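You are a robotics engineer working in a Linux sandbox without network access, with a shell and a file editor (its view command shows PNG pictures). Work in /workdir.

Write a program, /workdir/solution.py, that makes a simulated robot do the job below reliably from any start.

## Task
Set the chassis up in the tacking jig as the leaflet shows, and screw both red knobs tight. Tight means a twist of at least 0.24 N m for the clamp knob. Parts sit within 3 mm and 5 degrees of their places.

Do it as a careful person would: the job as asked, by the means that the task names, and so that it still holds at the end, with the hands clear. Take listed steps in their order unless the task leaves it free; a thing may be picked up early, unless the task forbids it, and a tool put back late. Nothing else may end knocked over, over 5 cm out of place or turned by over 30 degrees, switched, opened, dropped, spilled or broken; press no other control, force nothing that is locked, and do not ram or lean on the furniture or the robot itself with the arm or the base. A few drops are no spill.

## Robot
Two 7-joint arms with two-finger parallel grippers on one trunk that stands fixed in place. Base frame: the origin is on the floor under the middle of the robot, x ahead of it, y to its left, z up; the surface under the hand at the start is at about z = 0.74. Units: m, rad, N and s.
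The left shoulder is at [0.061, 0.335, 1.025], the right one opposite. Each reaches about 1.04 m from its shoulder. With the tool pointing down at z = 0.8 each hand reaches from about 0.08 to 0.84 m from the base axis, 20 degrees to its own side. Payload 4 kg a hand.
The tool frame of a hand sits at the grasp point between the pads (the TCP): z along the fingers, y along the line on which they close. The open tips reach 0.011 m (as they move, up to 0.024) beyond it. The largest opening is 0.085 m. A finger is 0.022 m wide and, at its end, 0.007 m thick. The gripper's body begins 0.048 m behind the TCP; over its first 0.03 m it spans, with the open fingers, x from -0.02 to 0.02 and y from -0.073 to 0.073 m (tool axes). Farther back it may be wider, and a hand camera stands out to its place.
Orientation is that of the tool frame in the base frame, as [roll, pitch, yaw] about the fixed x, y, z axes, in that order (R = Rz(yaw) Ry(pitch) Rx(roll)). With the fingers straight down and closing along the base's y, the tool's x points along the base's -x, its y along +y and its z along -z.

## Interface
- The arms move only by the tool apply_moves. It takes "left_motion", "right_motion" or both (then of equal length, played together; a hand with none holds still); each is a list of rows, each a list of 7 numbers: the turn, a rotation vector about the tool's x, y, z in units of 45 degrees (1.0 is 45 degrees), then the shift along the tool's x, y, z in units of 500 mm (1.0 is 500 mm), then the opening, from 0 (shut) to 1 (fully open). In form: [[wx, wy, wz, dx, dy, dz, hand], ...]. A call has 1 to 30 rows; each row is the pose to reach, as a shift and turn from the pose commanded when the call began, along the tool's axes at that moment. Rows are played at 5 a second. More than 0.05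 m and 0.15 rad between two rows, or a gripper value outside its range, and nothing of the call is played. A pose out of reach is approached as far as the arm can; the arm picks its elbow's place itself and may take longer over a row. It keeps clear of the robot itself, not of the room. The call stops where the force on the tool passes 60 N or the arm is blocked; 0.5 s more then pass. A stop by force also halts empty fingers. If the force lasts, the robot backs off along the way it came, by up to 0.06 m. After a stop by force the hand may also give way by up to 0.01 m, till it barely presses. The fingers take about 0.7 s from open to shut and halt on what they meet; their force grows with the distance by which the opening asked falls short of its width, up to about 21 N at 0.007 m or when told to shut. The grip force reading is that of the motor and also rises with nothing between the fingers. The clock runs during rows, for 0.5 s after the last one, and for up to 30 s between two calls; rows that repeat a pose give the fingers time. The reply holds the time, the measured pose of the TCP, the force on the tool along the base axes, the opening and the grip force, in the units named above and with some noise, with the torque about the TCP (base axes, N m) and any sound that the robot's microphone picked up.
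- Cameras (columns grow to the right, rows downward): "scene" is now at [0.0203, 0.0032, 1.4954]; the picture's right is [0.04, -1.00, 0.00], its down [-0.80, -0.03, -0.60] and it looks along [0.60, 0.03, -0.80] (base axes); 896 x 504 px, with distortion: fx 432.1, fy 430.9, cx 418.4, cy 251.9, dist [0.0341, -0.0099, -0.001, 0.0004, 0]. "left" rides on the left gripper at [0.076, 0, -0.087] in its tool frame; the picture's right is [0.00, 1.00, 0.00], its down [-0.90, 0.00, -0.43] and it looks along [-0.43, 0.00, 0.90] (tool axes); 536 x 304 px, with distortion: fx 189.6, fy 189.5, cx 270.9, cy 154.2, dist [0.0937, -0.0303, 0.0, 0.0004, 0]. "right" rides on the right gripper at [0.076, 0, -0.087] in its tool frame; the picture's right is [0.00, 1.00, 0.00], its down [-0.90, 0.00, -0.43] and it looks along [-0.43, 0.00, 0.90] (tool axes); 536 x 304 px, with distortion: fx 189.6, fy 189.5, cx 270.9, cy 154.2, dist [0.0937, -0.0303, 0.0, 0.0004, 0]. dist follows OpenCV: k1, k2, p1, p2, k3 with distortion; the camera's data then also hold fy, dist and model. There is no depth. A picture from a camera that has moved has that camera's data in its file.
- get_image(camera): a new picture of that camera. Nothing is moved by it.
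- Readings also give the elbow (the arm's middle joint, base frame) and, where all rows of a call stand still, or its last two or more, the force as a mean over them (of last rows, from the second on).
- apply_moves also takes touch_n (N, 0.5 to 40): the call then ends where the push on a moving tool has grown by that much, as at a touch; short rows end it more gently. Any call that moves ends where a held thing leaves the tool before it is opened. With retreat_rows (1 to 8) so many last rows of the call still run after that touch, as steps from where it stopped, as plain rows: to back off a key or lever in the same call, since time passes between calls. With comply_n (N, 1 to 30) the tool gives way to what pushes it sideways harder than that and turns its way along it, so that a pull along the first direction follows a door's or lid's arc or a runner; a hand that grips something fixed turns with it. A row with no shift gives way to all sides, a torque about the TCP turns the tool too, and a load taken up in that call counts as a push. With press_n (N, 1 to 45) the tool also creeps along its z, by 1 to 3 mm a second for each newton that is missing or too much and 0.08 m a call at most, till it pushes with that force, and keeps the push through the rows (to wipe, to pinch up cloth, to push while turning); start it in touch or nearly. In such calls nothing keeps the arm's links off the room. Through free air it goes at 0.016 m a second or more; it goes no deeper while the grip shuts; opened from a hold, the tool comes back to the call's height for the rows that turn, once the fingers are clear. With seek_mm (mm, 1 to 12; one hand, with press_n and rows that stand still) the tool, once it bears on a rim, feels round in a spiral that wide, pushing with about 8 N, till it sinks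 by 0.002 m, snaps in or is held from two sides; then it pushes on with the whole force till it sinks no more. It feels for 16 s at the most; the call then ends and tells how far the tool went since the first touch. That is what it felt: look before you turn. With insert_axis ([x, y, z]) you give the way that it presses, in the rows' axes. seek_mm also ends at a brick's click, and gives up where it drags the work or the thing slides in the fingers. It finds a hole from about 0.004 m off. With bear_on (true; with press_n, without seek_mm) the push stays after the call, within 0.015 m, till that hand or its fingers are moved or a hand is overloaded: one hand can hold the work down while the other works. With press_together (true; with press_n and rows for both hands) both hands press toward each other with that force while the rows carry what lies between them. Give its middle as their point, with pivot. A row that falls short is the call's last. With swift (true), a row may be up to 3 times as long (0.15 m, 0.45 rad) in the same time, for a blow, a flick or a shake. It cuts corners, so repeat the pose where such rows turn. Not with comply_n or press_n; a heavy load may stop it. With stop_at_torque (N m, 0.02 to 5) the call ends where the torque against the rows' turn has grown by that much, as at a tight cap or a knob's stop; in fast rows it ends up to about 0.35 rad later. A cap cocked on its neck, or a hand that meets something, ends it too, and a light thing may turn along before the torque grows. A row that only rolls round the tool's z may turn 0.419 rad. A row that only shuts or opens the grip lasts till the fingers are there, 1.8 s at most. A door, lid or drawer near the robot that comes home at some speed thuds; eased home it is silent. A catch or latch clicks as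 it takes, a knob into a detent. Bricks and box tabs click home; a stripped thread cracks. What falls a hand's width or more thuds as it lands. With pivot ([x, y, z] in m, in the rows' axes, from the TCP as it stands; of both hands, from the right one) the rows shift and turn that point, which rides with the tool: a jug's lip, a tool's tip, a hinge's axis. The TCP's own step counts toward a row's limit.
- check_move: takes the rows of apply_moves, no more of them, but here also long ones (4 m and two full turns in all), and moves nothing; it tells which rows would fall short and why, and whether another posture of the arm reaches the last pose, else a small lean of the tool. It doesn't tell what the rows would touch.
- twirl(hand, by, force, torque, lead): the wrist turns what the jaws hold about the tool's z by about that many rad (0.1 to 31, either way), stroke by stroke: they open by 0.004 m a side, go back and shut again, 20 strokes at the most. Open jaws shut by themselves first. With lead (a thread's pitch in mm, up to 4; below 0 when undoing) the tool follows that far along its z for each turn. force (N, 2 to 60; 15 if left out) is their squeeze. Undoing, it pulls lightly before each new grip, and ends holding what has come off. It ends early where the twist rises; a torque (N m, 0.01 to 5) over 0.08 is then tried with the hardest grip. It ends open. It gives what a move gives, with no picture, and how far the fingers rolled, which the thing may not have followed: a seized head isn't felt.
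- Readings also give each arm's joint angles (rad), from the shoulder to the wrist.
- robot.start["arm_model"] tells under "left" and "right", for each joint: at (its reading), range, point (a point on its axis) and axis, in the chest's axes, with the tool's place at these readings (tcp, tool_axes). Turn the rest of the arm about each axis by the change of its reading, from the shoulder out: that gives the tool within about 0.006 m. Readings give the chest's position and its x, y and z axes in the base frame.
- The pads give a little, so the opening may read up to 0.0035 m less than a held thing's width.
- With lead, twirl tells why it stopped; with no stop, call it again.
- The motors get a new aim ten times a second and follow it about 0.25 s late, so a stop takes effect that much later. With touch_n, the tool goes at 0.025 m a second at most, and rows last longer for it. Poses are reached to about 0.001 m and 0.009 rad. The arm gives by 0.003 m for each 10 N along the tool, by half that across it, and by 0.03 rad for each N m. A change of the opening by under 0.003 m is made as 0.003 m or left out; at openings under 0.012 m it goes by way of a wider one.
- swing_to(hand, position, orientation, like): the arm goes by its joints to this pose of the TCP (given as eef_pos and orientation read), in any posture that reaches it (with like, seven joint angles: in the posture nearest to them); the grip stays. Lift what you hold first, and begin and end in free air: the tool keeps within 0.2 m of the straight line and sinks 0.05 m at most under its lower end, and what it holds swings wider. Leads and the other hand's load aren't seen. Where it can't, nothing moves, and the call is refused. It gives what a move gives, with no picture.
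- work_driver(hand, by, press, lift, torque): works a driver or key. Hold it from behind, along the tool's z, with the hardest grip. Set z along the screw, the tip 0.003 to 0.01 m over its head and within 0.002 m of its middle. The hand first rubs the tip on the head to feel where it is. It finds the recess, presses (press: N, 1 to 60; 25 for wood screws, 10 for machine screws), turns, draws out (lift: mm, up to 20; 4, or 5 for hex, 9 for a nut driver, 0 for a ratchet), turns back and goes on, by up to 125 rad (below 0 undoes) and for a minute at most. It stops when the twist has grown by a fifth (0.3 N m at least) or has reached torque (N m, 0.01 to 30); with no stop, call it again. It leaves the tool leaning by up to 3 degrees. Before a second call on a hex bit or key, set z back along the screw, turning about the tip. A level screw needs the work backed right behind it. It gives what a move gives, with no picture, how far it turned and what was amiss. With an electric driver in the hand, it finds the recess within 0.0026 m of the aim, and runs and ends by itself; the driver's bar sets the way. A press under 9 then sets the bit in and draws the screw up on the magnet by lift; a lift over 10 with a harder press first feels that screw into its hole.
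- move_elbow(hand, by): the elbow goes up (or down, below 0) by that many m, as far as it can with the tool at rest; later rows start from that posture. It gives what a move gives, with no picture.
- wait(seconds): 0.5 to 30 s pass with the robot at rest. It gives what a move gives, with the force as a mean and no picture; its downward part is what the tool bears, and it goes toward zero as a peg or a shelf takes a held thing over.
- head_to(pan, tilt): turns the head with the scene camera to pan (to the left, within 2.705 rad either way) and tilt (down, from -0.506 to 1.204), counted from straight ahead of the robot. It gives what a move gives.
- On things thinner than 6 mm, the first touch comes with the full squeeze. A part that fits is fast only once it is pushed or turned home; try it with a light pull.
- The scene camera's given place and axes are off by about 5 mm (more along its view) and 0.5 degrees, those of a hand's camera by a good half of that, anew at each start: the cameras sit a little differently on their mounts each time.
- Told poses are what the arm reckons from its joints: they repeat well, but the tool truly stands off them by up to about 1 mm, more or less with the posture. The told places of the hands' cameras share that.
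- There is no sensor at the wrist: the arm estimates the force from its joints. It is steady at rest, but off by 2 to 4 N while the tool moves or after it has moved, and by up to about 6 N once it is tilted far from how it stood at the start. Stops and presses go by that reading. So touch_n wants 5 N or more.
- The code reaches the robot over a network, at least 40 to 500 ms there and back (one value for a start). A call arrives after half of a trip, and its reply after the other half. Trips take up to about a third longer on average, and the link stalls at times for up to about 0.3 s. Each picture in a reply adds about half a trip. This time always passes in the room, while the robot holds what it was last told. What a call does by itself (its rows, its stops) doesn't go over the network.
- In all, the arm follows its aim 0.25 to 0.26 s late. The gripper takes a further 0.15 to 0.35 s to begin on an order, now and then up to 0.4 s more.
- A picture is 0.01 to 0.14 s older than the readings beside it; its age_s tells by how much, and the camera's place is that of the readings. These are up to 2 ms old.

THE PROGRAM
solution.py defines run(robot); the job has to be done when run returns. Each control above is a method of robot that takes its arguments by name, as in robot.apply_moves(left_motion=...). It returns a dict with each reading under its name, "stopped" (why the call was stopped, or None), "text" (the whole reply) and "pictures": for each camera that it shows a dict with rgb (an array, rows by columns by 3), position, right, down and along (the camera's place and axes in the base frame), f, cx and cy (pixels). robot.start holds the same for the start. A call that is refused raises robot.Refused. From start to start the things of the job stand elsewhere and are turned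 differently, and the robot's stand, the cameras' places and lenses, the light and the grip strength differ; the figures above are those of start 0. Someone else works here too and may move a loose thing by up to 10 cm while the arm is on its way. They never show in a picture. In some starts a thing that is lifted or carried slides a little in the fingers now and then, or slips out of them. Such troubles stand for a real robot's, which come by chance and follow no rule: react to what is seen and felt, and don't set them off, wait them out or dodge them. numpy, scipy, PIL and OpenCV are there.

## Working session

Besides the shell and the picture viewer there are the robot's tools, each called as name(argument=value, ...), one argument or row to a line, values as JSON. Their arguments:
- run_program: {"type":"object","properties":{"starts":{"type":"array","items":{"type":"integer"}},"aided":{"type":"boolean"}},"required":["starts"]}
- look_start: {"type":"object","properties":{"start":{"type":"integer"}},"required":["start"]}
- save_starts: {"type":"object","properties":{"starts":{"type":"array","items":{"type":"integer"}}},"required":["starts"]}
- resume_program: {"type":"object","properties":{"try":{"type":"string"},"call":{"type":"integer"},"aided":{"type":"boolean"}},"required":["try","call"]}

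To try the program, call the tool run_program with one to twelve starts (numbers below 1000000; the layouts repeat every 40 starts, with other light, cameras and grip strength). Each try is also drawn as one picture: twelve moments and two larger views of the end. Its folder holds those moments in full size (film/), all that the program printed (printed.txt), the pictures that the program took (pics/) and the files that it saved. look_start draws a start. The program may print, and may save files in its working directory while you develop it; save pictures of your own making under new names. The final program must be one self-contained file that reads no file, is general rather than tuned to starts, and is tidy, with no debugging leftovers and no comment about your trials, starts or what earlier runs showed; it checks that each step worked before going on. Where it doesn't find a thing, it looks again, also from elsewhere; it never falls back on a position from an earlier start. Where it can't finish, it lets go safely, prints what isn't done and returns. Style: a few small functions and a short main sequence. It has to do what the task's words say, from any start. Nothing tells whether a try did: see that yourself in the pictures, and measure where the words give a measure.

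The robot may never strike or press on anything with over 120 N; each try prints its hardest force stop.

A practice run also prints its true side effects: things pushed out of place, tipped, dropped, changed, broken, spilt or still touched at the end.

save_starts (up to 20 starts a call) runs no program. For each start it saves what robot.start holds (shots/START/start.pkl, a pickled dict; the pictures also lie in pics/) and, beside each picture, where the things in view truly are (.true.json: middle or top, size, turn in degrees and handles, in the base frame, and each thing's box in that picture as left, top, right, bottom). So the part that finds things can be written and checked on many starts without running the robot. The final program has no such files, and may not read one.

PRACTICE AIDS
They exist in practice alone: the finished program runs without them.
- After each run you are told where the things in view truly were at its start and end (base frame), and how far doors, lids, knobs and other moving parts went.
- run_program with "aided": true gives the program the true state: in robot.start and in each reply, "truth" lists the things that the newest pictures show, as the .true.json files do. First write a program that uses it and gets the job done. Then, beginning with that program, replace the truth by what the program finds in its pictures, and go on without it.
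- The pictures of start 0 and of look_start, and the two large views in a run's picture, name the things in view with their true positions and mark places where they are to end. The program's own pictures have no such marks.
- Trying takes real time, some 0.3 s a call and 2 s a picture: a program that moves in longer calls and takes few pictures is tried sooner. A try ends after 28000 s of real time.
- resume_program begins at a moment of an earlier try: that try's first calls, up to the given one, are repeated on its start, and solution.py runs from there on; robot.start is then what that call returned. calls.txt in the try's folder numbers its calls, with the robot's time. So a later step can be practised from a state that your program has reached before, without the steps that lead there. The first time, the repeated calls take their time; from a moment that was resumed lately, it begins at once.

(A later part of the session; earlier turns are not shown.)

```bash
cd /workdir/dev; cat p3_arm.py p4_find.py p5_plan.py
```

```text
# ---------------------------------------------------------------- arms

UPPER_ARM, FOREARM, WRIST_TO_TCP, REACH = 0.4208, 0.3143, 0.3095, 0.728
WIDE = 0.085


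class Arm:
    """One arm: where it is, what it can reach, and its plain moves."""

    def __init__(self, robot, side):
        self.robot, self.side, self.sign = robot, side, 1 if side == 'left' else -1
        self.shoulder = np.add(robot.start['chest position'], robot.start['arm_model'][side]['point'][1])
        self.mount, self.parked = np.zeros(6), False
        self.load, self.hold = None, None
        self.read(robot.start)
        self.aim, self.opening = self.T.copy(), min(self.gap, WIDE)

    def read(self, reply):
        def get(name):
            return np.array(reply[f'{self.side}_{name}'], float)
        self.T = pose(get('eef_pos'), Rotation.from_euler('xyz', get('orientation')).as_matrix())
        self.force, self.gap, self.roll = get('ft_force'), float(get('finger_gap')), -self.sign * get('joint angles')[6]
        self.reply = reply

    def wrist(self, T):
        return T[..., :3, 3] - WRIST_TO_TCP * T[..., :3, 2] - self.shoulder

    def posture(self, T):
        """Shoulder-to-wrist distance, wrist bend and hand roll at tool poses, with the elbow up."""
        wrist = self.wrist(T)
        reach = np.linalg.norm(wrist, axis=-1, keepdims=True)
        along = np.minimum((reach ** 2 + UPPER_ARM ** 2 - FOREARM ** 2) / (2 * reach), UPPER_ARM)
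        elbow = along * wrist / reach + np.sqrt(UPPER_ARM ** 2 - along ** 2) * unit(Z - wrist * wrist[..., 2:] / reach ** 2)
        x, y, z = np.einsum('...i,...ij->j...', unit(wrist - elbow), T[..., :3, :3])
        return reach[..., 0], np.arccos(np.clip(z, -1, 1)), np.arctan2(y, x)

    def reaches(self, T, slack=0.0):
        reach, bend, roll = self.posture(T)
        return ((0.27 < reach) & (reach < REACH + 1e-4) & (18 * DEG - slack < bend) & (bend < 112 * DEG + slack / 2) &
                (abs(roll) < 142 * DEG + 2 * slack))

    def drawn_in(self, T):
        """T, moved level toward the shoulder if it lies beyond reach."""
        wrist = self.wrist(T)
        excess = np.linalg.norm(wrist[:2]) - np.sqrt(REACH ** 2 - wrist[2] ** 2)
        return shifted(T, -max(excess, 0) * unit(wrist * (1, 1, 0)))

    def between(self, A, B, step=0.04):
        """Rows from A to B that turn the hand the way round that its last joint allows."""
        (h0, l0), (h1, l1) = heading_and_lean(A[:3, :3]), heading_and_lean(B[:3, :3])
        roll = self.roll + wrap(self.posture(A)[2] - self.roll) if A is self.aim else self.posture(A)[2]
        free = self.posture(B)[2] - roll
        spin = free + wrap(h1 - h0 - free)
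        n = int(max(np.linalg.norm(B[:3, 3] - A[:3, 3]) / step, np.hypot(spin, np.linalg.norm(l1 - l0)) / 0.125)) + 1
        return [self.drawn_in(pose(A[:3, 3] + (B[:3, 3] - A[:3, 3]) * t, tool_axes(h0 + spin * t, l0 + (l1 - l0) * t)))
                for t in np.arange(1, n + 1) / n]

    def play(self, path, **options):
        """Plays tool poses as rows; tells why the robot stopped them, if it did."""
        for k in range(0, len(path), 22):
            steps = [inverse(self.aim) @ T for T in path[k:k + 22]]
            rows = [[*(turn_of(D[:3, :3]) / (45 * DEG)), *(D[:3, 3] / 0.5), self.opening / WIDE] for D in steps]
            self.aim = self.aim @ steps[-1]
            self.follow(self.robot.apply_moves(**{f'{self.side}_motion': np.array(rows).tolist()}, **options))
            if self.load and self.gap < MM:
                kind, self.load = self.load.kind, None
                raise Trouble(f'the {kind} slipped out of the fingers')
            if self.reply['stopped']:
                return self.reply['stopped']

    def follow(self, reply):
        """Takes the readings, and corrects the commanded pose where the arm ended clearly off it."""
        self.read(reply)
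        shift, twist = self.T[:3, 3] - self.aim[:3, 3], turn_of(self.T[:3, :3] @ self.aim[:3, :3].T)
        self.aim = pose(self.T[:3, 3] - shift * (abs(shift) < 0.7 * MM), turn(-twist * (abs(twist) < 0.007)) @ self.T[:3, :3])

    def move(self, T, step=0.04, **options):
        return self.play(self.between(self.aim, T, step), **options)

    def grip(self, opening):
        self.opening = min(opening, WIDE)
        self.play([self.aim])

    def look(self):
        picture = self.robot.get_image(camera=self.side)['pictures'][self.side]
        return View(picture, self.mount, self.T, self.gap)


# ---------------------------------------------------------------- finding the things

def calibrate(views, jig):
    """Fits the mount that these views of one camera share, together with the jig's pose."""
    mount = views[0].mount

    def placed(x, view):
        mount[:] = x[4:]
        return shifted(jig, x[:3]) @ flat(0, 0, 0, x[3])

    x, share = fit(views, lambda x, view: visible_edges('jig', placed(x, view), view), placed, np.zeros(10),
                   np.array([8 * MM, 8 * MM, 0.3 * MM, 2 * DEG] + [3 * MM] * 3 + [0.4 * DEG] * 3), (9, 7, 5, 3, 2, 2, 2))
    return placed(x, None), share


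MATERIAL = {'bar': 'copper', 'strap': 'blue', 'knob': 'red', 'boss': 'brass', 'post': 'black', 'pin': 'steel', 'washer': 'steel'}
TABLE = 0.74


class Thing:
    def __init__(self, kind, T):
        self.kind, self.T, self.placed = kind, T, False

    @property
    def middle(self):
        return apply(self.T, SHAPES[self.kind].middle)

    @property
    def cloud(self):
        return apply(self.T, SHAPES[self.kind].cloud)


def cells(points, size):
    return (points[..., :2] - BENCH[0, 0]) / size


def height_map(things):
    """The height of the topmost thing over each square millimetre of the bench."""
    heights = np.full(np.multiply(BENCH.shape[:2], round(CELL / MM)), TABLE, np.float32)
    skins = [apply(thing.T, skin) for thing in things for skin in SHAPES[thing.kind].skins]
    for skin in sorted(skins, key=lambda points: points[:, 2].max()):
        hull = cv2.convexHull((cells(skin, MM)[:, ::-1] * 16).round().astype(np.int32))
        cv2.fillConvexPoly(heights, hull, float(skin[:, 2].max()), shift=4)
    return heights


def widened(heights, margin):
    return cv2.dilate(heights, cv2.getStructuringElement(cv2.MORPH_ELLIPSE, (2 * round(margin / MM) + 1,) * 2))


def height_at(heights, points):
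    index = np.clip(cells(points, MM).round().astype(int), 0, np.subtract(heights.shape, 1))
    return heights[index[..., 0], index[..., 1]]


def colour_maps(views, z, screens=()):
    """How much the level z looks like each material, averaged over the views that the screens leave free."""
    total, count, points = dict.fromkeys(views[0].colours, 0), 0.2, level(z)
    for view in views:
        uv = view.project(points)
        weight = sample(view.clear, uv) * np.minimum(0.36 / np.linalg.norm(points - view.eye, axis=2), 1) ** 3
        for screen in screens:
            corners = apply(screen.T, SHAPES[screen.kind].cloud) - view.eye
            shadow = view.eye + corners * np.clip((z - view.eye[2]) / np.minimum(corners[:, 2:], -1e-3), 1, 10)
            cv2.fillConvexPoly(weight, cv2.convexHull(cells(shadow, CELL)[:, ::-1].round().astype(np.int32)), 0)
        total = {name: total[name] + weight * sample(view.colours[name], uv) for name in total}
        count = count + weight
    return {name: total[name] / count for name in total}


def likely_spots(kind, maps, allowed, count):
    """The allowed places where the material of this kind is densest."""
    blur = max(0.3 * SHAPES[kind].radius, 4 * MM) / CELL
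    density = np.max([cv2.GaussianBlur(colours[MATERIAL[kind]], (0, 0), blur) for colours in maps], axis=0)
    peaks = allowed & (density == cv2.dilate(density, np.ones((9, 9)))) & (density > 0.05)
    return BENCH[peaks][np.argsort(-density[peaks])[:count]]


def resting_poses(kind):
    """The ways in which a thing can rest over the origin of a level floor."""
    shape = SHAPES[kind]
    turns = {'bar': range(0, 180, 6), 'strap': range(0, 360, 8)}.get(kind, [0])
    axes = [turn(yaw * DEG * Z) for yaw in turns]
    if kind in ('pin', 'boss', 'post'):
        axes += [turn(yaw * DEG * Z) @ turn(90 * DEG * Y) for yaw in range(0, 180 if kind == 'boss' else 360, 15)]
    return [pose(-R @ shape.middle * (1, 1, 0) - Z * (shape.cloud @ R[2]).min(), R) for R in axes]


def likeness(kind, T, views, others, shifts=np.zeros((1, 3))):
    """How well edges and colour in the views agree with a thing at T plus each of the shifts."""
    total, count = np.zeros(len(shifts)), 10.0
    for view in views:
        edges = carried(T, visible_edges(kind, T, view, others))
        if len(edges) < 4:
            continue
        uv = view.project(edges[:, :3])
        along = unit(view.project(edges[:, :3] + 1e-4 * edges[:, 3:6]) - uv) @ (1, 1j)
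        moved = (view.project(edges[:, :3].mean(0) + shifts) - view.project(edges[:, :3].mean(0)))[:, None]
        sharp = -(sample(view.directions, uv + moved) @ (1, 1j) * along.conj() ** 2).real
        inside = view.project(edges[:, :3] + 2.5 * MM * edges[:, 6:9] * np.where(edges[:, 9:] < 0, 1, -1))
        total += (0.7 * sharp + 0.3 * sample(view.colours[MATERIAL[kind]], inside + moved)).sum(1)
        count += len(edges)
    return total / count


def best_views(views, point, count):
    return sorted((view for view in views if view.shows(point)[0]), key=lambda view: np.linalg.norm(view.eye - point))[:count]


def near(things, point, distance):
    return [thing for thing in things if np.linalg.norm((thing.middle - point)[:2]) < distance + SHAPES[thing.kind].radius]


def settle(kind, T, views, others):
    """Fits a thing as resting level, or as tilted where that agrees clearly better with the views."""
    T, share = fit_pose(kind, T, views, (3, 3, 0.3, 0, 0, 8), (3, 2, 2), others)
    tilted, better = fit_pose(kind, T, views, (3, 3, 3, 10, 10, 8), (4, 3, 2, 2), others)
    return (tilted, better) if better > share + 0.1 and len(views) > 1 else (T, share)


def recognise(kind, spot, views, things, heights):
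    """The best pose for a thing of this kind close to the spot, with its likeness."""
    span = 0.5 * SHAPES[kind].radius + 8 * MM
    grid = np.stack(np.meshgrid(np.arange(-span, span, 1.5 * MM), np.arange(-12, 13, 1.5) * MM, 0), -1).reshape(-1, 3)
    floors = np.unique(height_at(heights, np.append(spot, 0) + grid).round(3))[:3]
    point = np.append(spot, floors[0] + 8 * MM)
    views, others = best_views(views, point, 5), near(things, point, 0.05)
    found = []
    for rest in resting_poses(kind):
        T = shifted(rest, [*spot, floors[0]])
        shifts = np.vstack([apply(flat(0, 0, floor - floors[0], np.arctan2(-T[0, 1], T[1, 1])), grid) for floor in floors])
        score = likeness(kind, T, views, [], shifts)
        found.append((score.max(), shifted(T, shifts[score.argmax()])))
    fits = [settle(kind, T, views, others)[0] for _, T in sorted(found, key=lambda f: -f[0])[:2]]
    return max(((likeness(kind, T, views, others)[0], T) for T in fits), key=lambda f: f[0])


# ---------------------------------------------------------------- planning grips

# Width between the pads, the plane midway between them, and the patch that they can touch: half length, foot, top (mm).
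GRIPS = {'bar': (16, 0, 54, 0, 12), 'strap': (25, 0, 40, 0, 10), 'channel': (2, 49, 19, 14, 40),
         'wall': (2, 0, 47, 0, 38), 'divider': (2, 0, 47, 0, 38), 'spine': (2, 0, 70, 0, 38),
         'pin': (16, 0, 0, 12, 20), 'boss': (16, 0, 0, 0, 16), 'post': (18, 0, 0, 12, 60),
         'washer': (23, 0, 0, 0, 4), 'knob': (32, 0, 0, 8, 20)}
ROUND = ('pin', 'boss', 'post', 'washer', 'knob')
MOVABLE = ('bar', 'strap', 'pin', 'boss', 'post', 'knob', 'channel')
PLATES = ('wall', 'divider', 'spine')
Plan = collections.namedtuple('Plan', 'arm start opening cost pick place', defaults=[None])


@functools.cache
def symmetries(kind):
    """The turns that leave a part looking the same."""
    yaws = range(0, 360, 15) if kind in ROUND else [0] if kind == 'strap' else [0, 180]
    turns = [flat(0, 0, 0, yaw * DEG) for yaw in yaws]
    if kind in ('bar', 'strap', 'boss', 'washer'):
        turns += [T @ pose(Z * SHAPES[kind].height, turn(np.pi * X)) for T in turns]
    return np.array(turns)


@functools.cache
def grips(kind):
    """Tool poses in the part's frame that hold it, each with a cost for a small or lopsided hold."""
    width, plane, half, foot, top = np.array(GRIPS[kind]) * MM
    patch = np.stack(np.meshgrid(np.arange(-half, half + 1e-6, 2 * MM), plane, np.arange(foot + MM / 2, top, MM)), -1).reshape(-1, 3)
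    ample = (10 if half else 1) * min(top - foot, 0.024) / MM
    steps = int((half + 0.01) / (4 * MM))
    tips = np.stack(np.meshgrid(np.arange(-steps, steps + 1) * 4 * MM, plane,
                                np.arange(max(foot - 0.0045, top - 0.028), top + 0.008, (1 if top - foot < 0.02 else 3) * MM)), -1).reshape(-1, 3)
    poses, costs, most = [], [], 135 if kind in ROUND else 60
    for side in [0] if kind in ROUND else [0, np.pi]:
        for pitch in [-4, 4, *np.arange(-most, most + 1, 7.5)]:
            R = tool_axes(side, Y * pitch * DEG)
            on_pad = (patch - tips[:, None]) @ R
            touched = (abs(on_pad[..., 0]) < 0.01) & (abs(on_pad[..., 2] + 0.019) < 0.018)
            count = np.maximum(touched.sum(1), 1)
            lopsided, off_pad = (touched * patch[:, 0]).sum(1) / count, (touched * on_pad[..., 0]).sum(1) / count
            cost = 2 * np.maximum(1 - count / ample, 0) ** 2 + (lopsided / 0.04) ** 2 + 0.4 * (off_pad / 0.008) ** 2 + 2 * (top - tips[:, 2])
            good = count > 0.24 * ample
            poses += [pose(tip - R[:, 2] * tip_length(width), R) for tip in tips[good]]
            costs += list(cost[good])
    return np.array(poses), np.array(costs)


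class Room:
    """Tells where a hand has room to come down on a part; the tighter the margins, the higher the cost."""

    def __init__(self, others, part):
        around, with_part = height_map(others), height_map(others + [part])
        self.maps = [(widened(around, pads * MM), widened(with_part, rest * MM), cost)
                     for pads, rest, cost in ((1, 1, 4), (2, 5, 0.7), (4, 9, 0))]

    def tips_free(self, poses, width):
        tips = np.array([[x, y * (width / 2 + 3 * MM), tip_length(width)] for x in (-0.011, 0.011) for y in (-1, 1)])
        return above(self.maps[0][0], poses, tips, MM)

    def cost(self, poses, width, opening):
        pads, rest = gripper(round(opening / MM))
        pads = pads.cloud + Z * (tip_length(width) - tip_length(opening))
        costs, free = np.full(len(poses), np.inf), np.ones(len(poses), bool)
        for for_pads, for_rest, cost in self.maps:
            free[free] = above(for_pads, poses[free], pads, MM) & above(for_rest, poses[free], rest.cloud, 4 * MM)
            costs[free] = cost
        return costs


def above(heights, poses, cloud, gap):
    points = cloud @ np.swapaxes(poses[..., :3, :3], -1, -2) + poses[..., None, :3, 3]
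    return (points[..., 2] > height_at(heights, points) + gap).all(-1)


def strain(arm, poses, easy_lean, rise):
    """A cost for leaning, rolling and stretching at tool poses; infinite where they or the way up are out of reach."""
    lean, camera_low = np.arccos(np.clip(-poses[..., 2, 2], -1, 1)), np.maximum(-poses[..., 2, 0], 0)
    reach, _, roll = arm.posture(poses)
    raised = poses.copy()
    raised[..., 2, 3] += rise
    cost = (lean / easy_lean) ** 2 + camera_low ** 2 + 0.04 * roll ** 2 + 0.3 * ramp(reach, 0.70, REACH)
    return np.where(arm.reaches(poses) & arm.reaches(raised) & (lean < 61 * DEG), cost, np.inf)


def swings(part):
    """The pose of a part, then poses into which closing fingers swing it; each with the width to span and a cost."""
    width, _, _, foot, top = np.array(GRIPS[part.kind]) * MM
    yield part.T, width, 0
    if part.kind == 'spine':
        for roll in (2, -2, 4, -4, 6, -6):
            yield part.T @ pose(R=turn(roll * DEG * X)), width + 0.004, (roll / 5) ** 2
    elif part.kind in ('bar', 'strap') or (part.kind in ROUND and abs(part.T[2, 2]) < 0.5):
        pivot = apply(part.T, Z * (foot + top) / 2)
        for yaw in np.array([15, -15, 30, -30, 45, -45]) * DEG:
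            yield flat(*pivot, yaw) @ pose(-pivot) @ part.T, (width + 0.026 * abs(np.sin(yaw))) / np.cos(yaw), 2 + 4 * yaw ** 2


def reach_costs(arm, tools, room, width, easy_lean, rise):
    free, costs = tools[..., 2, 2] < -0.48, np.full(tools.shape[:2], np.inf)
    free[free] = room.tips_free(tools[free], width)
    costs[free] = strain(arm, tools[free], easy_lean, rise)
    return costs


def cheapest_grip(costs, ends, width, opening, limit):
    """The grip under the cost limit that leaves the hand room at both ends, as (cost, pick, place), or None."""
    bound, best = costs + sum(strains.min(1) for _, _, strains in ends), None
    for k in np.argsort(bound)[:3000]:
        if bound[k] >= limit - 0.02:
            break
        total, chosen = costs[k], []
        for tools, room, strains in ends:
            usable = np.isfinite(strains[k])
            options = strains[k][usable] + room.cost(tools[k][usable], width, opening)
            total += options.min()
            chosen.append(tools[k][usable][options.argmin()])
            if total >= limit:
                break
        else:
            limit, best = total, (total, *chosen)
    return best


def release_height(kind, entry):
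    """How far above its target a part leaves the fingers, or a knob meets its stud."""
    return entry if kind == 'knob' and entry else 0.003 if kind in ('boss', 'washer') else 0


def plan_transfer(arms, part, others, target=None, entry=None):
    """The easiest way for an arm to take the part, and to set it at the target if there is one; None if there is no way.

    A seat in the jig has an entry height, a place on the table has none.
    """
    kind, width, floor = part.kind, GRIPS[part.kind][0] * MM, height_map(others)
    poses, costs = grips(kind)
    if kind == 'knob' and entry:
        on_axis = abs(poses[:, 0, 3] + (poses[:, 2, 3] - 0.014) * poses[:, 0, 2]) < MM
        costs = np.where(on_axis & (poses[:, 2, 2] < -np.cos(8 * DEG)), costs + (poses[:, 0, 2] / 0.07) ** 2, np.inf)
    at_target = {arm: [] for arm in arms}
    if target is not None:
        easy_lean, way_in = (30 * DEG, entry - release_height(kind, entry) + 0.006) if entry else (45 * DEG, 0.02)
        target = shifted(target, Z * release_height(kind, entry))
        places, room = target @ symmetries(kind) @ poses[:, None], Room(others, Thing(kind, target))
        at_target = {arm: [(places, room, reach_costs(arm, places, room, width, easy_lean, way_in))] for arm in arms}
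    best, room = None, Room(others, part)
    for start, span, extra in swings(part):
        if extra >= 2 and kind not in ROUND:
            costs = np.where(abs(poses[:, 0, 3] + tip_length(width) * poses[:, 0, 2]) < 0.013, costs, np.inf)
        if (best and extra >= best.cost) or (extra >= 2 and not above(floor, start, SHAPES[kind].cloud, -3 * MM)):
            continue
        picks = start @ symmetries(kind) @ poses[:, None]
        for arm in arms:
            ends = [(picks, room, reach_costs(arm, picks, room, width, 45 * DEG, 0.025))] + at_target[arm]
            for opening, tight in ((max(span + 0.011, 0.014), 0), (max(span + 0.006, 0.012), 0.5)):
                found = cheapest_grip(costs + extra + tight, ends, width, opening, best.cost if best else np.inf)
                if found:
                    best = Plan(arm, start, opening, *found)
    return best


def cost_of(plan):
    return plan.cost if plan else 99
```

```bash
cd /workdir/dev; cat p6_move.py p7_survey.py
```

```text
# ---------------------------------------------------------------- getting about

class Cell:
    """The robot and what it knows of the bench."""

    def __init__(self, robot):
        self.robot, self.arms = robot, [Arm(robot, 'left'), Arm(robot, 'right')]
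        self.things, self.jig, self.rack_pulled = [], None, False

    def besides(self, part):
        return [thing for thing in self.things if thing is not part]

    def count(self, kind):
        return sum(thing.kind == kind for thing in self.things)

    def loose(self, *kinds):
        return [thing for thing in self.things if thing.kind in (kinds or GRIPS) and not thing.placed]


def bulk(arm):
    """Points on the hand and its load, in the tool frame."""
    clouds = [shape.cloud for gap in {arm.gap, max(arm.gap, arm.opening)} for shape in gripper(round(gap / MM))]
    return np.vstack(clouds + ([apply(arm.hold, SHAPES[arm.load.kind].cloud)] if arm.load else []))


def route(cell, arm, T):
    """Rows that go up, across and down to T, no higher than the things on the bench require."""
    heights, cloud = widened(height_map(cell.besides(arm.load)), 0.011), bulk(arm)
    for z in np.arange(max(arm.aim[2, 3], T[2, 3]), 1.2, 0.012):
        A, B = (arm.drawn_in(shifted(P, Z * (z - P[2, 3]))) for P in (arm.aim, T))
        out = ((A + B)[:3, 3] / 2 - arm.shoulder) * (1, 1, 0)
        ways = [arm.between(A, B)]
        for P in (A, B):
            via = pose(arm.shoulder * (1, 1, 0) + 0.52 * unit(out) + z * Z, tool_axes(heading_and_lean(P[:3, :3])[0]))
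            ways.append(arm.between(A, via) + arm.between(via, B))
        for way in ways[:1 if np.linalg.norm(A - B) < 0.2 and z < 1.0 else 3]:
            if arm.reaches(np.array(way), 12 * DEG).all() and above(heights, np.array([A] + way), cloud, 0.012).all():
                return arm.between(arm.aim, A, 0.025) + [A] + way + [B] + arm.between(B, T, 0.025)
    raise Trouble('no free way for the arm')


def travel(cell, arm, T):
    for other in cell.arms:
        if other is not arm and not other.parked:
            park(cell, other)
    arm.parked = False
    drive(arm, route(cell, arm, T))


def drive(arm, path):
    stopped = arm.play(path)
    if stopped or np.linalg.norm(arm.T[:3, 3] - path[-1][:3, 3]) > 0.006:
        log('drive', arm.side, arm.T[:3, 3], path[-1][:3, 3], arm.reply[arm.side + '_joint angles'], stopped, arm.reply['text'][-400:])  #DBG
        raise Trouble(f'the {arm.side} arm did not get through: {stopped or "out of reach"}')


def park(cell, arm):
    T = pose((0.33, arm.sign * 0.52, 1.0), tool_axes(0))
    drive(arm, route(cell, arm, T) if cell.things else arm.between(arm.aim, T))
    arm.parked = True


def facing_axes(arm, point):
    """Tool axes with which the arm looks at a point with ease."""
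    out = (point - arm.shoulder) * (1, 1, 0)
    lean = np.clip((np.linalg.norm(out) - 0.62) / WRIST_TO_TCP, 0.2, 0.8)
    return tool_axes(np.arctan2(out[1], out[0]), lean * np.cross(unit(out), Z))


def nearer_arm(cell, point):
    return min(cell.arms, key=lambda arm: np.linalg.norm(point - arm.shoulder))


def close_views(cell, arm, point, R, distance=0.075):
    """Two views of a point with the tool axes R: one from aside, and then one along the fingers."""
    heights, cloud, views = widened(height_map(cell.besides(arm.load)), 0.008), bulk(arm), []
    for offsets in ([(-0.04, 0.055, -0.02), (-0.04, -0.055, -0.02), (0, 0.055, -0.03), (0, -0.055, -0.03)], [(0, 0, 0)]):
        options = [arm.drawn_in(pose(point + R @ (offset - Z * (distance + more)) + Z * more, R))
                   for more in np.arange(0, 0.16, 0.01) for offset in offsets]
        T = next((T for T in options if arm.reaches(T, 8 * DEG) and above(heights, T, cloud, 0.008)), None)
        if T is not None:
            travel(cell, arm, T)
            views.append(arm.look())
    return views


# ---------------------------------------------------------------- surveying

IN_RACK = [('wall', flat(-0.02, 0.057, 0.008)), ('wall', flat(-0.02, 0.019, 0.008)), ('divider', flat(-0.02, -0.019, 0.008)),
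           ('divider', flat(-0.02, -0.057, 0.008)), ('spine', flat(0.064, 0, 0.008, np.pi / 2))]
ON_BLOCK = np.array([(0.026, -0.025, 0), (0.078, -0.025, 0)])


def find_jig(cell):
    """Finds the jig in the first pictures, and sets each hand's camera right by it."""
    pictures = cell.robot.start['pictures']
    views = [View(pictures['scene'])] + [View(pictures[arm.side], tool=arm.T) for arm in cell.arms]
    for arm in cell.arms:
        park(cell, arm)
    views.append(View(cell.robot.get_image(camera='scene')['pictures']['scene']))
    rough = search_bench(SHAPES['jig'].marks, views, TABLE + 0.02, range(-120, -59, 2))[1]
    found = []
    for arm in cell.arms:
        views = []
        for heading, ahead, aside in ((95, 15, 0), (50, 20, 20), (-10, 20, 0), (-60, 10, -15), (-115, 20, 0)):
            out = unit((rough[:3, 3] - arm.shoulder) * (1, 1, 0))
            R = tool_axes(arm.sign * heading * DEG, (ahead * np.cross(out, Z) + aside * arm.sign * out) * DEG)
            T = pose(rough[:3, 3] - 0.17 * R[:, 2], R)
            travel(cell, arm, arm.drawn_in(shifted(T, Z * max(0.91 - T[2, 3], 0))))
            views.append(arm.look())
        T, share = calibrate(views, search_bench(SHAPES['jig'].marks, views, TABLE + 0.02, range(-120, -59, 2))[1])
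        log('cal', arm.side, T[:3, 3] * 1000, yaw_of(T) / DEG, share, arm.mount * 1000)  #DBG
        if share < 0.6:
            raise Trouble('the jig was not found')
        found.append(T)
    cell.jig = flat(*(found[0] + found[1])[:3, 3] / 2, yaw_of(found[0] + found[1]))
    cell.things.append(Thing('jig', cell.jig))


def sweep(cell):
    """Views of the whole bench from both hands, high enough to clear anything on it."""
    views, rows = [], ((-0.22, 12), (-0.09, 18), (0.03, 25), (0.14, 38))
    for arm, columns in zip(cell.arms, ((-0.08, -0.32), (0.18, 0.42))):
        arm.opening = WIDE
        for right, order in zip(columns, (1, -1)):
            for ahead, lean in rows[::order]:
                T = pose(apply(cell.jig, (right, ahead, 0.17)), tool_axes(0, -Y * lean * DEG))
                travel(cell, arm, arm.drawn_in(T))
                views.append(arm.look())
    return views


def find_large(cell, kind, views, yaws, allowed, extra=()):
    score, T = search_bench(np.vstack([SHAPES[kind].marks, *extra]), views, TABLE, yaws, allowed)
    if kind in ('rack', 'block', 'channel'):
        T = fit_pose(kind, T, best_views(views, T[:3, 3], 5), (4, 4, 0, 0, 0, 2))[0]
    log('large', kind, round(score, 2), T[:2, 3], round(yaw_of(T) / DEG))  #DBG
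    if score > 0.25:
        cell.things.append(Thing(kind, T))
        return T


def find_plates(cell, rack, views):
    for kind in PLATES:
        slots = [rack @ T for name, T in IN_RACK if name == kind]
        fits = sorted((fit_pose(kind, T, views, (2, 2, 0, 0, 0, 1), (3, 2, 2)) for T in slots), key=lambda f: -f[1])
        log('plate', kind, [round(float(f[1]), 2) for f in fits])  #DBG
        cell.things += [Thing(kind, T) for T, share in fits[:len(slots) - cell.count(kind)] if share > 0.35]


def find_small(cell, kind, views, spots):
    """Adds the missing parts of a kind from among the spots; looks closely where the views leave doubt."""
    def new(found):
        kept = [thing for thing in cell.things if thing.kind == kind]
        for score, T in sorted(found, key=lambda f: -f[0]):
            part = Thing(kind, T)
            if score > 0.3 and all(np.linalg.norm(part.middle - other.middle) > 0.015 for other in kept):
                kept.append(part)
                yield score, part

    heights, missing = height_map(cell.things), 2 - cell.count(kind)
    found = list(new(recognise(kind, spot, views, cell.things, heights) for spot in spots))
    log('small', kind, *[f'{s:.2f} {p.middle} {tilt_of(p.T) / DEG:.0f};' for s, p in found[:3]])  #DBG
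    scores = [score for score, _ in found] + [0] * 3
    if scores[missing - 1] < max(0.6, scores[missing] + 0.12):
        again = []
        for score, part in found[:missing + 3]:
            if score < 0.68:
                arm = nearer_arm(cell, part.middle)
                close = close_views(cell, arm, part.middle, facing_axes(arm, part.middle), 0.11)
                score, part.T = recognise(kind, part.middle[:2], close, cell.things, heights)
            again.append((score, part.T))
        found = list(new(again))
        log('  close', kind, *[f'{s:.2f} {p.middle} {tilt_of(p.T) / DEG:.0f};' for s, p in found])  #DBG
    cell.things += [part for score, part in found[:missing] if score > 0.42]


def survey(cell):
    """Looks over the bench and finds anew everything that is not yet in its place."""
    views = sweep(cell)
    cell.things = [thing for thing in cell.things if thing.placed or thing.kind == 'jig']
    right, ahead, _ = np.moveaxis(apply(inverse(cell.jig), level(TABLE)), -1, 0)
    bench = (abs(right - 0.03) < 0.62) & (-0.37 < ahead) & (ahead < 0.41)

    def bare(margin):
        return bench & (height_at(widened(height_map(cell.things), margin), BENCH) < TABLE + MM)

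    find_large(cell, 'leaflet', views, range(-110, -69, 2), bench & (0.12 < ahead) & (ahead < 0.3))
    blue = cv2.GaussianBlur(colour_maps(views, TABLE + 0.04)['blue'], (0, 0), 12)
    find_large(cell, 'bin', views, range(-120, -59, 3), bench * ramp(blue, 0.2, 0.8))
    screens = [thing for thing in cell.things if thing.kind in ('leaflet', 'bin')]
    rack = find_large(cell, 'rack', views, range(0, 360, 3), bare(0.03), [carried(T, SHAPES[kind].marks[::3]) for kind, T in IN_RACK])
    block = find_large(cell, 'block', views, range(0, 360, 3), bare(0.03))
    if not cell.count('channel'):
        find_large(cell, 'channel', views, range(0, 180, 3), bare(0.03))
    if rack is not None:
        find_plates(cell, rack, best_views(views, rack[:3, 3], 4))
    maps = [colour_maps(views, TABLE + z, screens) for z in (0.01, 0.028, 0.05)]
    allowed = bench & (height_at(widened(height_map(screens), 0.006), BENCH) < TABLE + MM)
    for kind in MATERIAL:
        if cell.count(kind) < 2:
            spots = likely_spots(kind, maps, allowed, 12 if kind == 'pin' else 6)
            if kind == 'washer' and block is not None:
                spots = np.vstack([apply(block, ON_BLOCK)[:, :2], spots])
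            find_small(cell, kind, views, spots)
```

```bash
cd /workdir/dev; cat p8_work.py p9_debug.py
```

```text
# ---------------------------------------------------------------- handling parts

def seats(right, ahead, height, yaw=0):
    return [flat(s * right * MM, s * ahead * MM, height * MM, (yaw + 90 - 90 * s) * DEG) for s in ((-1, 1) if right else (1,))]


# The leaflet's steps: the part, its seats on the jig, and how far above its seat it first meets the others.
STEPS = [('bar', seats(72, 0, -4, 90), 0.004), ('pin', seats(48, 24, -12), 0.012), ('channel', seats(0, 0, 8), 0.024),
         ('boss', seats(48, 24, 10), 0.022), ('wall', seats(72, 0, 10, 90), 0.038), ('divider', seats(24, 0, 10, 90), 0.038),
         ('spine', seats(0, 0, 10), 0.038), ('post', seats(134, 0, -12), 0.012), ('strap', seats(105, 0, 48), 0.032),
         ('washer', seats(104, 0, 58), 0.022), ('knob', seats(104, 0, 62), 0.018)]
TOUCH = 7


def look_again(cell, part, plan):
    """Finds the part closely from where the hand will come down on it."""
    arm, others = plan.arm, cell.besides(part)
    arm.opening = max(plan.opening, 0.04)
    views = close_views(cell, arm, part.middle, plan.pick[:3, :3], 0.075 if part.kind in MATERIAL else 0.11)
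    if part.kind in MATERIAL:
        score, T = recognise(part.kind, part.middle[:2], views, others, height_map(others))
    else:
        T, score = fit_pose(part.kind, part.T, views, (3, 3, 0.3, 0, 0, 2), (5, 3, 2, 2), near(others, part.middle, 0.05))
    log('again', part.kind, round(score, 2), (Thing(part.kind, T).middle - part.middle) * 1000, 'tilt', round(tilt_of(T) / DEG), len(views), true(Thing(part.kind, T)))  #DBG
    keep(views[-1], part.kind, T, 'again')  #DBG
    if score < 0.42:
        raise Trouble(f'the {part.kind} is no longer where it was')
    part.T = T


def rise(arm, by, step=0.01):
    drive(arm, arm.between(arm.aim, shifted(arm.aim, Z * by), step))


def take(cell, part, plan):
    """Comes down on the part and closes the fingers on it."""
    arm, width = plan.arm, GRIPS[part.kind][0] * MM
    arm.opening = plan.opening
    depth = part.cloud[:, 2].max() - apply(plan.pick, gripper(round(arm.opening / MM))[0].cloud)[:, 2].min()
    travel(cell, arm, arm.drawn_in(shifted(plan.pick, Z * (depth + 0.008))))
    stopped = arm.move(plan.pick, 0.005, touch_n=TOUCH)
    log('down', (arm.T[:3, 3] - plan.pick[:3, 3]) * 1000, stopped)  #DBG
    if arm.T[2, 3] < plan.pick[2, 3] + 0.002:
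        arm.grip(0)
    log('gap', arm.gap, arm.force)  #DBG
    if not max(width - 0.004, 0.001) < arm.gap < width + 0.0025:
        let_go(arm, plan.opening)
        raise Trouble(f'the fingers did not get hold of the {part.kind}')
    hold = inverse(arm.T) @ plan.start
    arm.load, arm.hold = part, shifted(hold, Y * ((inverse(plan.pick) @ plan.start)[1, 3] - hold[1, 3]))


def let_go(arm, opening):
    arm.load = None
    arm.grip(opening)
    rise(arm, 0.03)


def check_hold(arm, view):
    """Measures how the load sits in the fingers."""
    kind, T, axes = arm.load.kind, arm.T @ arm.hold, arm.T[:3, :3]
    firm, share = fit_pose(kind, T, [view], (1, 1, 0.7, 2, 1, 1) if kind == 'channel' else (0.3, 1, 0, 0, 0, 0.5), (4, 3, 2, 2), axes=axes)
    slid, better = fit_pose(kind, T, [view], (3, 1, 3, 0.5, 4, 0.7), (8, 6, 4, 3, 2, 2), axes=axes)
    log('hold', round(share, 2), delta(kind, firm, T, axes), '|', round(better, 2), delta(kind, slid, T, axes), arm.gap, true(Thing(kind, firm)))  #DBG
    arm.hold = inverse(arm.T) @ (slid if better > share + 0.2 else firm)
    keep(view, kind, arm.T @ arm.hold, 'hold')  #DBG


def line_up(cell, arm, target, entry):
    """Brings the load just over its way in; gives the target as this arm sees it there."""
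    jig, views = cell.jig, []
    for height in (entry + 0.03, entry + 0.006):
        T = arm.drawn_in(shifted(jig @ inverse(cell.jig) @ target, Z * height) @ inverse(arm.hold))
        drive(arm, arm.between(arm.aim, T, 0.01)) if views else travel(cell, arm, T)
        views.append(arm.look())
        check_hold(arm, views[-1])
        hiding = [thing for thing in cell.things if thing.placed] + [Thing(arm.load.kind, arm.T @ arm.hold)]
        jig, share = fit_pose('jig', cell.jig, views, (2, 2, 0.7, 0.1, 0.1, 0.3), (5, 3, 2, 2), hiding)
        log('jig', round(share, 2), (jig @ inverse(cell.jig) @ target - target)[:3, 3] * 1000, (yaw_of(jig) - yaw_of(cell.jig)) / DEG)  #DBG
    return jig @ inverse(cell.jig) @ target


def lower(arm, target, start):
    """Lowers the load from `start` above the target until it touches; gives how far above the target it then is."""
    T = target @ inverse(arm.hold)
    drive(arm, arm.between(arm.aim, arm.drawn_in(shifted(T, Z * start)), 0.005))
    stopped = arm.move(shifted(T, -Z * 2.5 * MM), 0.003, touch_n=TOUCH)
    log('lower', (arm.T @ arm.hold - target)[:3, 3] * 1000, turn_of(arm.T[:3, :3] @ T[:3, :3].T) / DEG, arm.force, bool(stopped))  #DBG
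    return arm.T[2, 3] - T[2, 3]


def feel_in(arm, target):
    arm.play([arm.aim] * 3, press_n=10, seek_mm=3, insert_axis=(-arm.aim[2, :3]).tolist())
    log('seek', (arm.T @ arm.hold - target)[:3, 3] * 1000, arm.force, arm.reply['stopped'], said(arm))  #DBG
    return (arm.T @ arm.hold - target)[2, 3]


def insert(cell, arm, target, entry):
    """Brings the load to its seat and lowers it home, feeling for the way in where it sticks."""
    kind = arm.load.kind
    for _ in range(3):
        aim = line_up(cell, arm, target, entry)
        # A bar goes in with its held end first and is then drawn against that end of the pocket.
        draw = aim[:3, 0] * np.sign(inverse(arm.hold)[0, 3]) * (kind == 'bar')
        aim = shifted(aim, -1.5 * MM * draw)
        short = lower(arm, aim, entry + 0.003)
        if short > 2 * MM or kind == 'knob':
            short = feel_in(arm, aim)
        if short < 2 * MM:
            if kind == 'bar':
                arm.move(shifted(arm.aim, 4.5 * MM * draw + 1.5 * MM * Z * (short < -1.5 * MM)), 0.001, touch_n=10)
                log('draw', (arm.T @ arm.hold - aim)[:3, 3] * 1000, arm.force, bool(arm.reply['stopped']))  #DBG
            return
        rise(arm, entry + 0.01 - short, 0.005)
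    raise Trouble(f'the {kind} did not go into its seat')


def set_down(cell, arm, target):
    travel(cell, arm, arm.drawn_in(shifted(target, Z * 0.025) @ inverse(arm.hold)))
    check_hold(arm, arm.look())
    if lower(arm, target, 0.01) > 3 * MM and arm.load.kind in PLATES:
        feel_in(arm, target)
    arm.load.T = shifted(target, Z * min(TABLE - Thing(arm.load.kind, target).cloud[:, 2].min(), 0) * (target[2, 3] < TABLE + 0.005))


def screw_tight(arm):
    for _ in range(8):
        arm.follow(arm.robot.twirl(hand=arm.side, by=31, lead=1.25, torque=0.3))
        log('twirl', arm.T[:3, 3] * 1000, arm.roll, arm.gap, arm.reply['stopped'], said(arm))  #DBG
        if arm.reply['stopped']:
            break


def check_seat(cell, arm, part, seat):
    arm.opening = max(arm.opening, 0.04)
    views = close_views(cell, arm, apply(seat, SHAPES[part.kind].middle), arm.aim[:3, :3], 0.09)
    others = [thing for thing in cell.besides(part) if thing.placed or thing.kind == 'jig']
    T, share = fit_pose(part.kind, seat, views, (2, 2, 2, 3, 3, 3), (4, 3, 2, 2), others)
    log('SEAT', part.kind, round(share, 2), delta(part.kind, T, seat), true(Thing(part.kind, seat)))  #DBG
    keep(views[-1], part.kind, T, 'seat')  #DBG
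    part.T, part.placed = seat, True


def transfer(cell, part, plan, target, entry=None):
    """Takes the part to a target on the table or, with an entry height, to its seat in the jig."""
    look_again(cell, part, plan)
    plan = plan_transfer([plan.arm], part, cell.besides(part), target, entry)
    if plan is None:
        return
    arm, aim = plan.arm, plan.place @ inverse(plan.pick) @ plan.start
    log('PLAN', part.kind, arm.side, round(plan.cost, 2), 'lean', np.arcsin([plan.pick[2, 0], plan.place[2, 0]]) / DEG, 'head', round(yaw_of(plan.pick) / DEG), round(yaw_of(plan.place) / DEG), (inverse(plan.start) @ plan.pick)[:3, 3] * 1000, 'swing', round(np.linalg.norm(turn_of(plan.start[:3, :3].T @ part.T[:3, :3])) / DEG), 'from', part.middle, 'to', target[:3, 3], 'seat' if entry else 'stop', arm.reply['time'])  #DBG
    take(cell, part, plan)
    try:
        rise(arm, 0.02, 0.005)
        insert(cell, arm, aim, entry - release_height(part.kind, entry)) if entry else set_down(cell, arm, aim)
        if entry and part.kind == 'knob':
            screw_tight(arm)
    except Trouble:
        if arm.load:
            set_down(cell, arm, plan.start)
        raise
    finally:
        let_go(arm, plan.opening)
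    if entry:
        check_seat(cell, arm, part, target)


def pull_rack(cell):
    """Draws the rack a little closer, by one of its middle plates, if the spine plate stands far beyond reach."""
    rack, spine = (next((thing for thing in cell.things if thing.kind == kind), None) for kind in ('rack', 'spine'))
    if not rack or not spine or cell.rack_pulled:
        return
    arm, T = nearer_arm(cell, spine.middle), pose(spine.middle + 0.03 * Z, tool_axes(0))
    beyond = (arm.drawn_in(T) - T)[:3, 3]
    by = unit(beyond) * min(np.linalg.norm(beyond) - 0.005, 0.038)
    handle = min(cell.loose(*PLATES), key=lambda plate: np.linalg.norm(plate.middle - rack.middle))
    plan = np.linalg.norm(beyond) > 0.02 and plan_transfer([arm], handle, cell.besides(handle))
    if plan:
        look_again(cell, handle, plan)
        plan = plan_transfer([arm], handle, cell.besides(handle))
    if plan:
        take(cell, handle, plan)
        cell.rack_pulled, before = True, arm.T
        arm.move(shifted(arm.aim, by), 0.004, touch_n=20)
        log('pull', by * 1000, (arm.T - before)[:3, 3] * 1000, arm.force)  #DBG
        for thing in [rack] + cell.loose(*PLATES):
            thing.T = shifted(thing.T, (arm.T - before)[:3, 3] * (1, 1, 0))
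        let_go(arm, plan.opening)


# ---------------------------------------------------------------- choosing the next move

def free_spots(cell, part):
    """Bare places on the table that both arms reach, the handiest first."""
    bare = height_at(height_map(cell.things), BENCH) < TABLE + MM
    room = cv2.distanceTransform(bare.astype(np.uint8), cv2.DIST_L2, 5) * CELL - SHAPES[part.kind].radius
    cost = np.linalg.norm(BENCH - (0.46, 0), axis=2) + 4 * np.maximum(0.055 - room, 0) + (BENCH[..., 0] < cell.jig[0, 3] - 0.29) + (room < 0.015)
    for _ in range(3):
        spot = BENCH[np.unravel_index(cost.argmin(), cost.shape)]
        cost[np.linalg.norm(BENCH - spot, axis=2) < 0.08] = np.inf
        yield spot


def find_stopover(cell, part, goal=None, entry=None):
    """A plan that brings the part to a free place from which it can go on to the goal: (cost from there, plan, place)."""
    others = cell.besides(part)
    if not plan_transfer(cell.arms, part, others):
        return None
    yaws = np.arange(0, 360 if part.kind in ('strap', 'pin', 'post') else 180, 45) * DEG
    upright = [flat(0, 0, 0, yaw) for yaw in (yaws[:1] if part.kind in ROUND else yaws)]
    lying = [flat(0, 0, 0, yaw) @ pose(R=part.T[:3, :3]) for yaw in yaws if part.kind in ROUND and abs(part.T[2, 2]) < 0.5]
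    for rests in (upright, lying):
        for spot in free_spots(cell, part):
            options = []
            for rest in rests:
                resting = Thing(part.kind, rest)
                stop = shifted(rest, [*(spot - resting.middle[:2]), TABLE - resting.cloud[:, 2].min()])
                first = plan_transfer(cell.arms, part, others, stop)
                second = first and plan_transfer(cell.arms, Thing(part.kind, stop), others, goal, entry)
                if first and (second or rests is lying):
                    onward = second.cost if second else 9
                    options.append((first.cost + onward, (onward, first, stop)))
            if options:
                return min(options, key=lambda option: option[0])[1]


def put_aside(cell, parts):
    """Moves the first of these parts that a hand can get at to a free place."""
    for part in parts:
        stopover = find_stopover(cell, part)
        if stopover:
            return transfer(cell, part, *stopover[1:])
    raise Trouble('a part is out of reach or has too little room around it')


def riders(cell, base):
    """The loose parts that lie on this thing."""
    covered = widened(height_map([base]), 0.005)
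    return [part for part in cell.loose() if height_at(covered, part.middle) > TABLE + MM and
            part.cloud[:, 2].min() > base.cloud[:, 2].min()]


def crowding(cell, part):
    """The loose parts that leave the hand too little room to take this one, the nearest first."""
    others = cell.besides(part)
    close = [other for other in near(cell.loose(*MOVABLE), part.middle, 0.12) if other is not part]
    close.sort(key=lambda other: np.linalg.norm(other.middle - part.middle))
    limit = cost_of(plan_transfer(cell.arms, part, others)) - 2
    for groups in ([[other] for other in close], [close]):
        for group in groups:
            if limit > 0 and cost_of(plan_transfer(cell.arms, part, [thing for thing in others if thing not in group])) < limit:
                return group
    return []


def hemmed_in(cell):
    """The loose parts that will be hard to get at once the parts before them are in the jig."""
    fixed, built = [thing for thing in cell.things if thing not in cell.loose()], []
    for kind, goal, _ in open_seats(cell):
        for part in near(cell.loose(kind), cell.jig[:3, 3], 0.22) if kind in MOVABLE else ():
            if cost_of(plan_transfer(cell.arms, part, fixed + built)) > cost_of(plan_transfer(cell.arms, part, fixed)) + 1.5:
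                yield part
        built.append(Thing(kind, goal))


def advance(cell, kind, goal, entry):
    """Does the next thing that brings a part of this kind to the goal."""
    if not cell.loose(kind):
        raise Trouble(f'no {kind} was found')
    part = min(cell.loose(kind), key=lambda part: np.linalg.norm(part.middle - goal[:3, 3]))
    in_the_way = [other for other in riders(cell, cell.things[0]) + riders(cell, part) if other is not part]
    if in_the_way:
        return put_aside(cell, in_the_way)
    plan = plan_transfer(cell.arms, part, cell.besides(part), goal, entry)
    stopover = kind not in PLATES and cost_of(plan) > 2 and find_stopover(cell, part, goal, entry)
    if stopover and stopover[0] < cost_of(plan) - 1:
        plan, goal, entry = *stopover[1:], None
    in_the_way = cost_of(plan) > 3 and crowding(cell, part)
    if in_the_way or not plan:
        return put_aside(cell, in_the_way)
    transfer(cell, part, plan, goal, entry)


def open_seats(cell):
    """The seats that are still empty, in the leaflet's order."""
    return [(kind, cell.jig @ seat, entry) for kind, places, entry in STEPS
            for seat in places[sum(thing.placed and thing.kind == kind for thing in cell.things):]]


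def assemble(cell):
    for part in dict.fromkeys(hemmed_in(cell)):
        put_aside(cell, riders(cell, part) + [part] + crowding(cell, part))
    for kind, goal, entry in open_seats(cell):
        if kind == 'wall':
            pull_rack(cell)
        left = len(open_seats(cell))
        for _ in range(8):
            advance(cell, kind, goal, entry)
            if len(open_seats(cell)) < left:
                break
        else:
            raise Trouble(f'the {kind} did not get to its seat')


def run(robot):
    cell = Cell(robot)
    start_log(cell)  #DBG
    for _ in range(3):
        try:
            if cell.jig is None:
                find_jig(cell)
            survey(cell)
            assemble(cell)
            break
        except (Trouble, robot.Refused) as trouble:
            print(f'Looking again: {trouble}')
            log('TROUBLE', trouble)  #DBG
        except Exception:  #DBG
            log('CRASH', traceback.format_exc()); print('CRASH'); break  #DBG
    end_log(cell)  #DBG
    for arm in cell.arms:
        park(cell, arm)


import pickle, time, os, traceback  #DBG
np.set_printoptions(precision=2, suppress=True, linewidth=200)  #DBG
KEPT, LOOKS, STATE = [], [], {'truth': None, 'calls': 0}  #DBG
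def log(*a):  #DBG
    with open('log.txt', 'a') as f: print(f'[{len(LOOKS)}]', *[round(float(x), 4) if isinstance(x, (float, np.floating)) else x for x in a], file=f)  #DBG
def keep(view, kind, T, tag): KEPT.append((getattr(view, 'index', -1), kind, T.copy(), tag))  #DBG
def delta(kind, T, T0, axes=np.eye(3)): return f'{(Thing(kind, T).middle - Thing(kind, T0).middle) @ axes * 1000}{(turn_of(T[:3, :3] @ T0[:3, :3].T) @ axes / DEG).round(1)}'  #DBG
def said(arm): return ' / '.join(l for l in arm.reply['text'].split('\n') if l and not l.startswith(('left_', 'right_', 'time', 'chest', 'head')))[:400]  #DBG
def true(part):  #DBG
    c = [t for t in STATE['truth'] or [] if part.kind in t['name'] and (part.kind != 'pin' or 'locating' in t['name'])]  #DBG
    if not c: return ''  #DBG
    t = min(c, key=lambda t: np.linalg.norm(t['centre'] - part.middle))  #DBG
    return f"TRUE {((t['centre'] - part.middle) * 1000).round(1)} t{t.get('tilt')}"  #DBG
def start_log(cell):  #DBG
    STATE['t0'] = time.time(); plain = Arm.look; shot = cell.robot.get_image  #DBG
    def get_image(**k):  #DBG
        r = shot(**k); t = r.get('truth'); STATE['truth'] = t['things'] if isinstance(t, dict) else t; return r  #DBG
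    cell.robot.get_image = get_image  #DBG
    def look(arm):  #DBG
        v = plain(arm); v.index = len(LOOKS)  #DBG
        LOOKS.append(dict(rgb=v.rgb.astype(np.uint8), told=v.told, focal=v.focal, centre=v.centre, dist=v.dist, mount=arm.mount, tool=v.tool, gap=v.gap, side=arm.side, hold=arm.hold, load=arm.load and arm.load.kind, truth=STATE['truth'], things=[(t.kind, t.T, t.placed) for t in cell.things], reply={k: x for k, x in arm.reply.items() if k.startswith(arm.side) or k == 'time'}))  #DBG
        return v  #DBG
    Arm.look = look  #DBG
def end_log(cell):  #DBG
    pickle.dump((LOOKS, KEPT, cell.jig), open('looks.pkl', 'wb')); log('END', round(time.time() - STATE['t0']), 'cpu', round(time.process_time()))  #DBG
    print('placed', sum(t.placed for t in cell.things), 'jig', cell.jig is not None and cell.jig[:2, 3] * 1000)  #DBG
```

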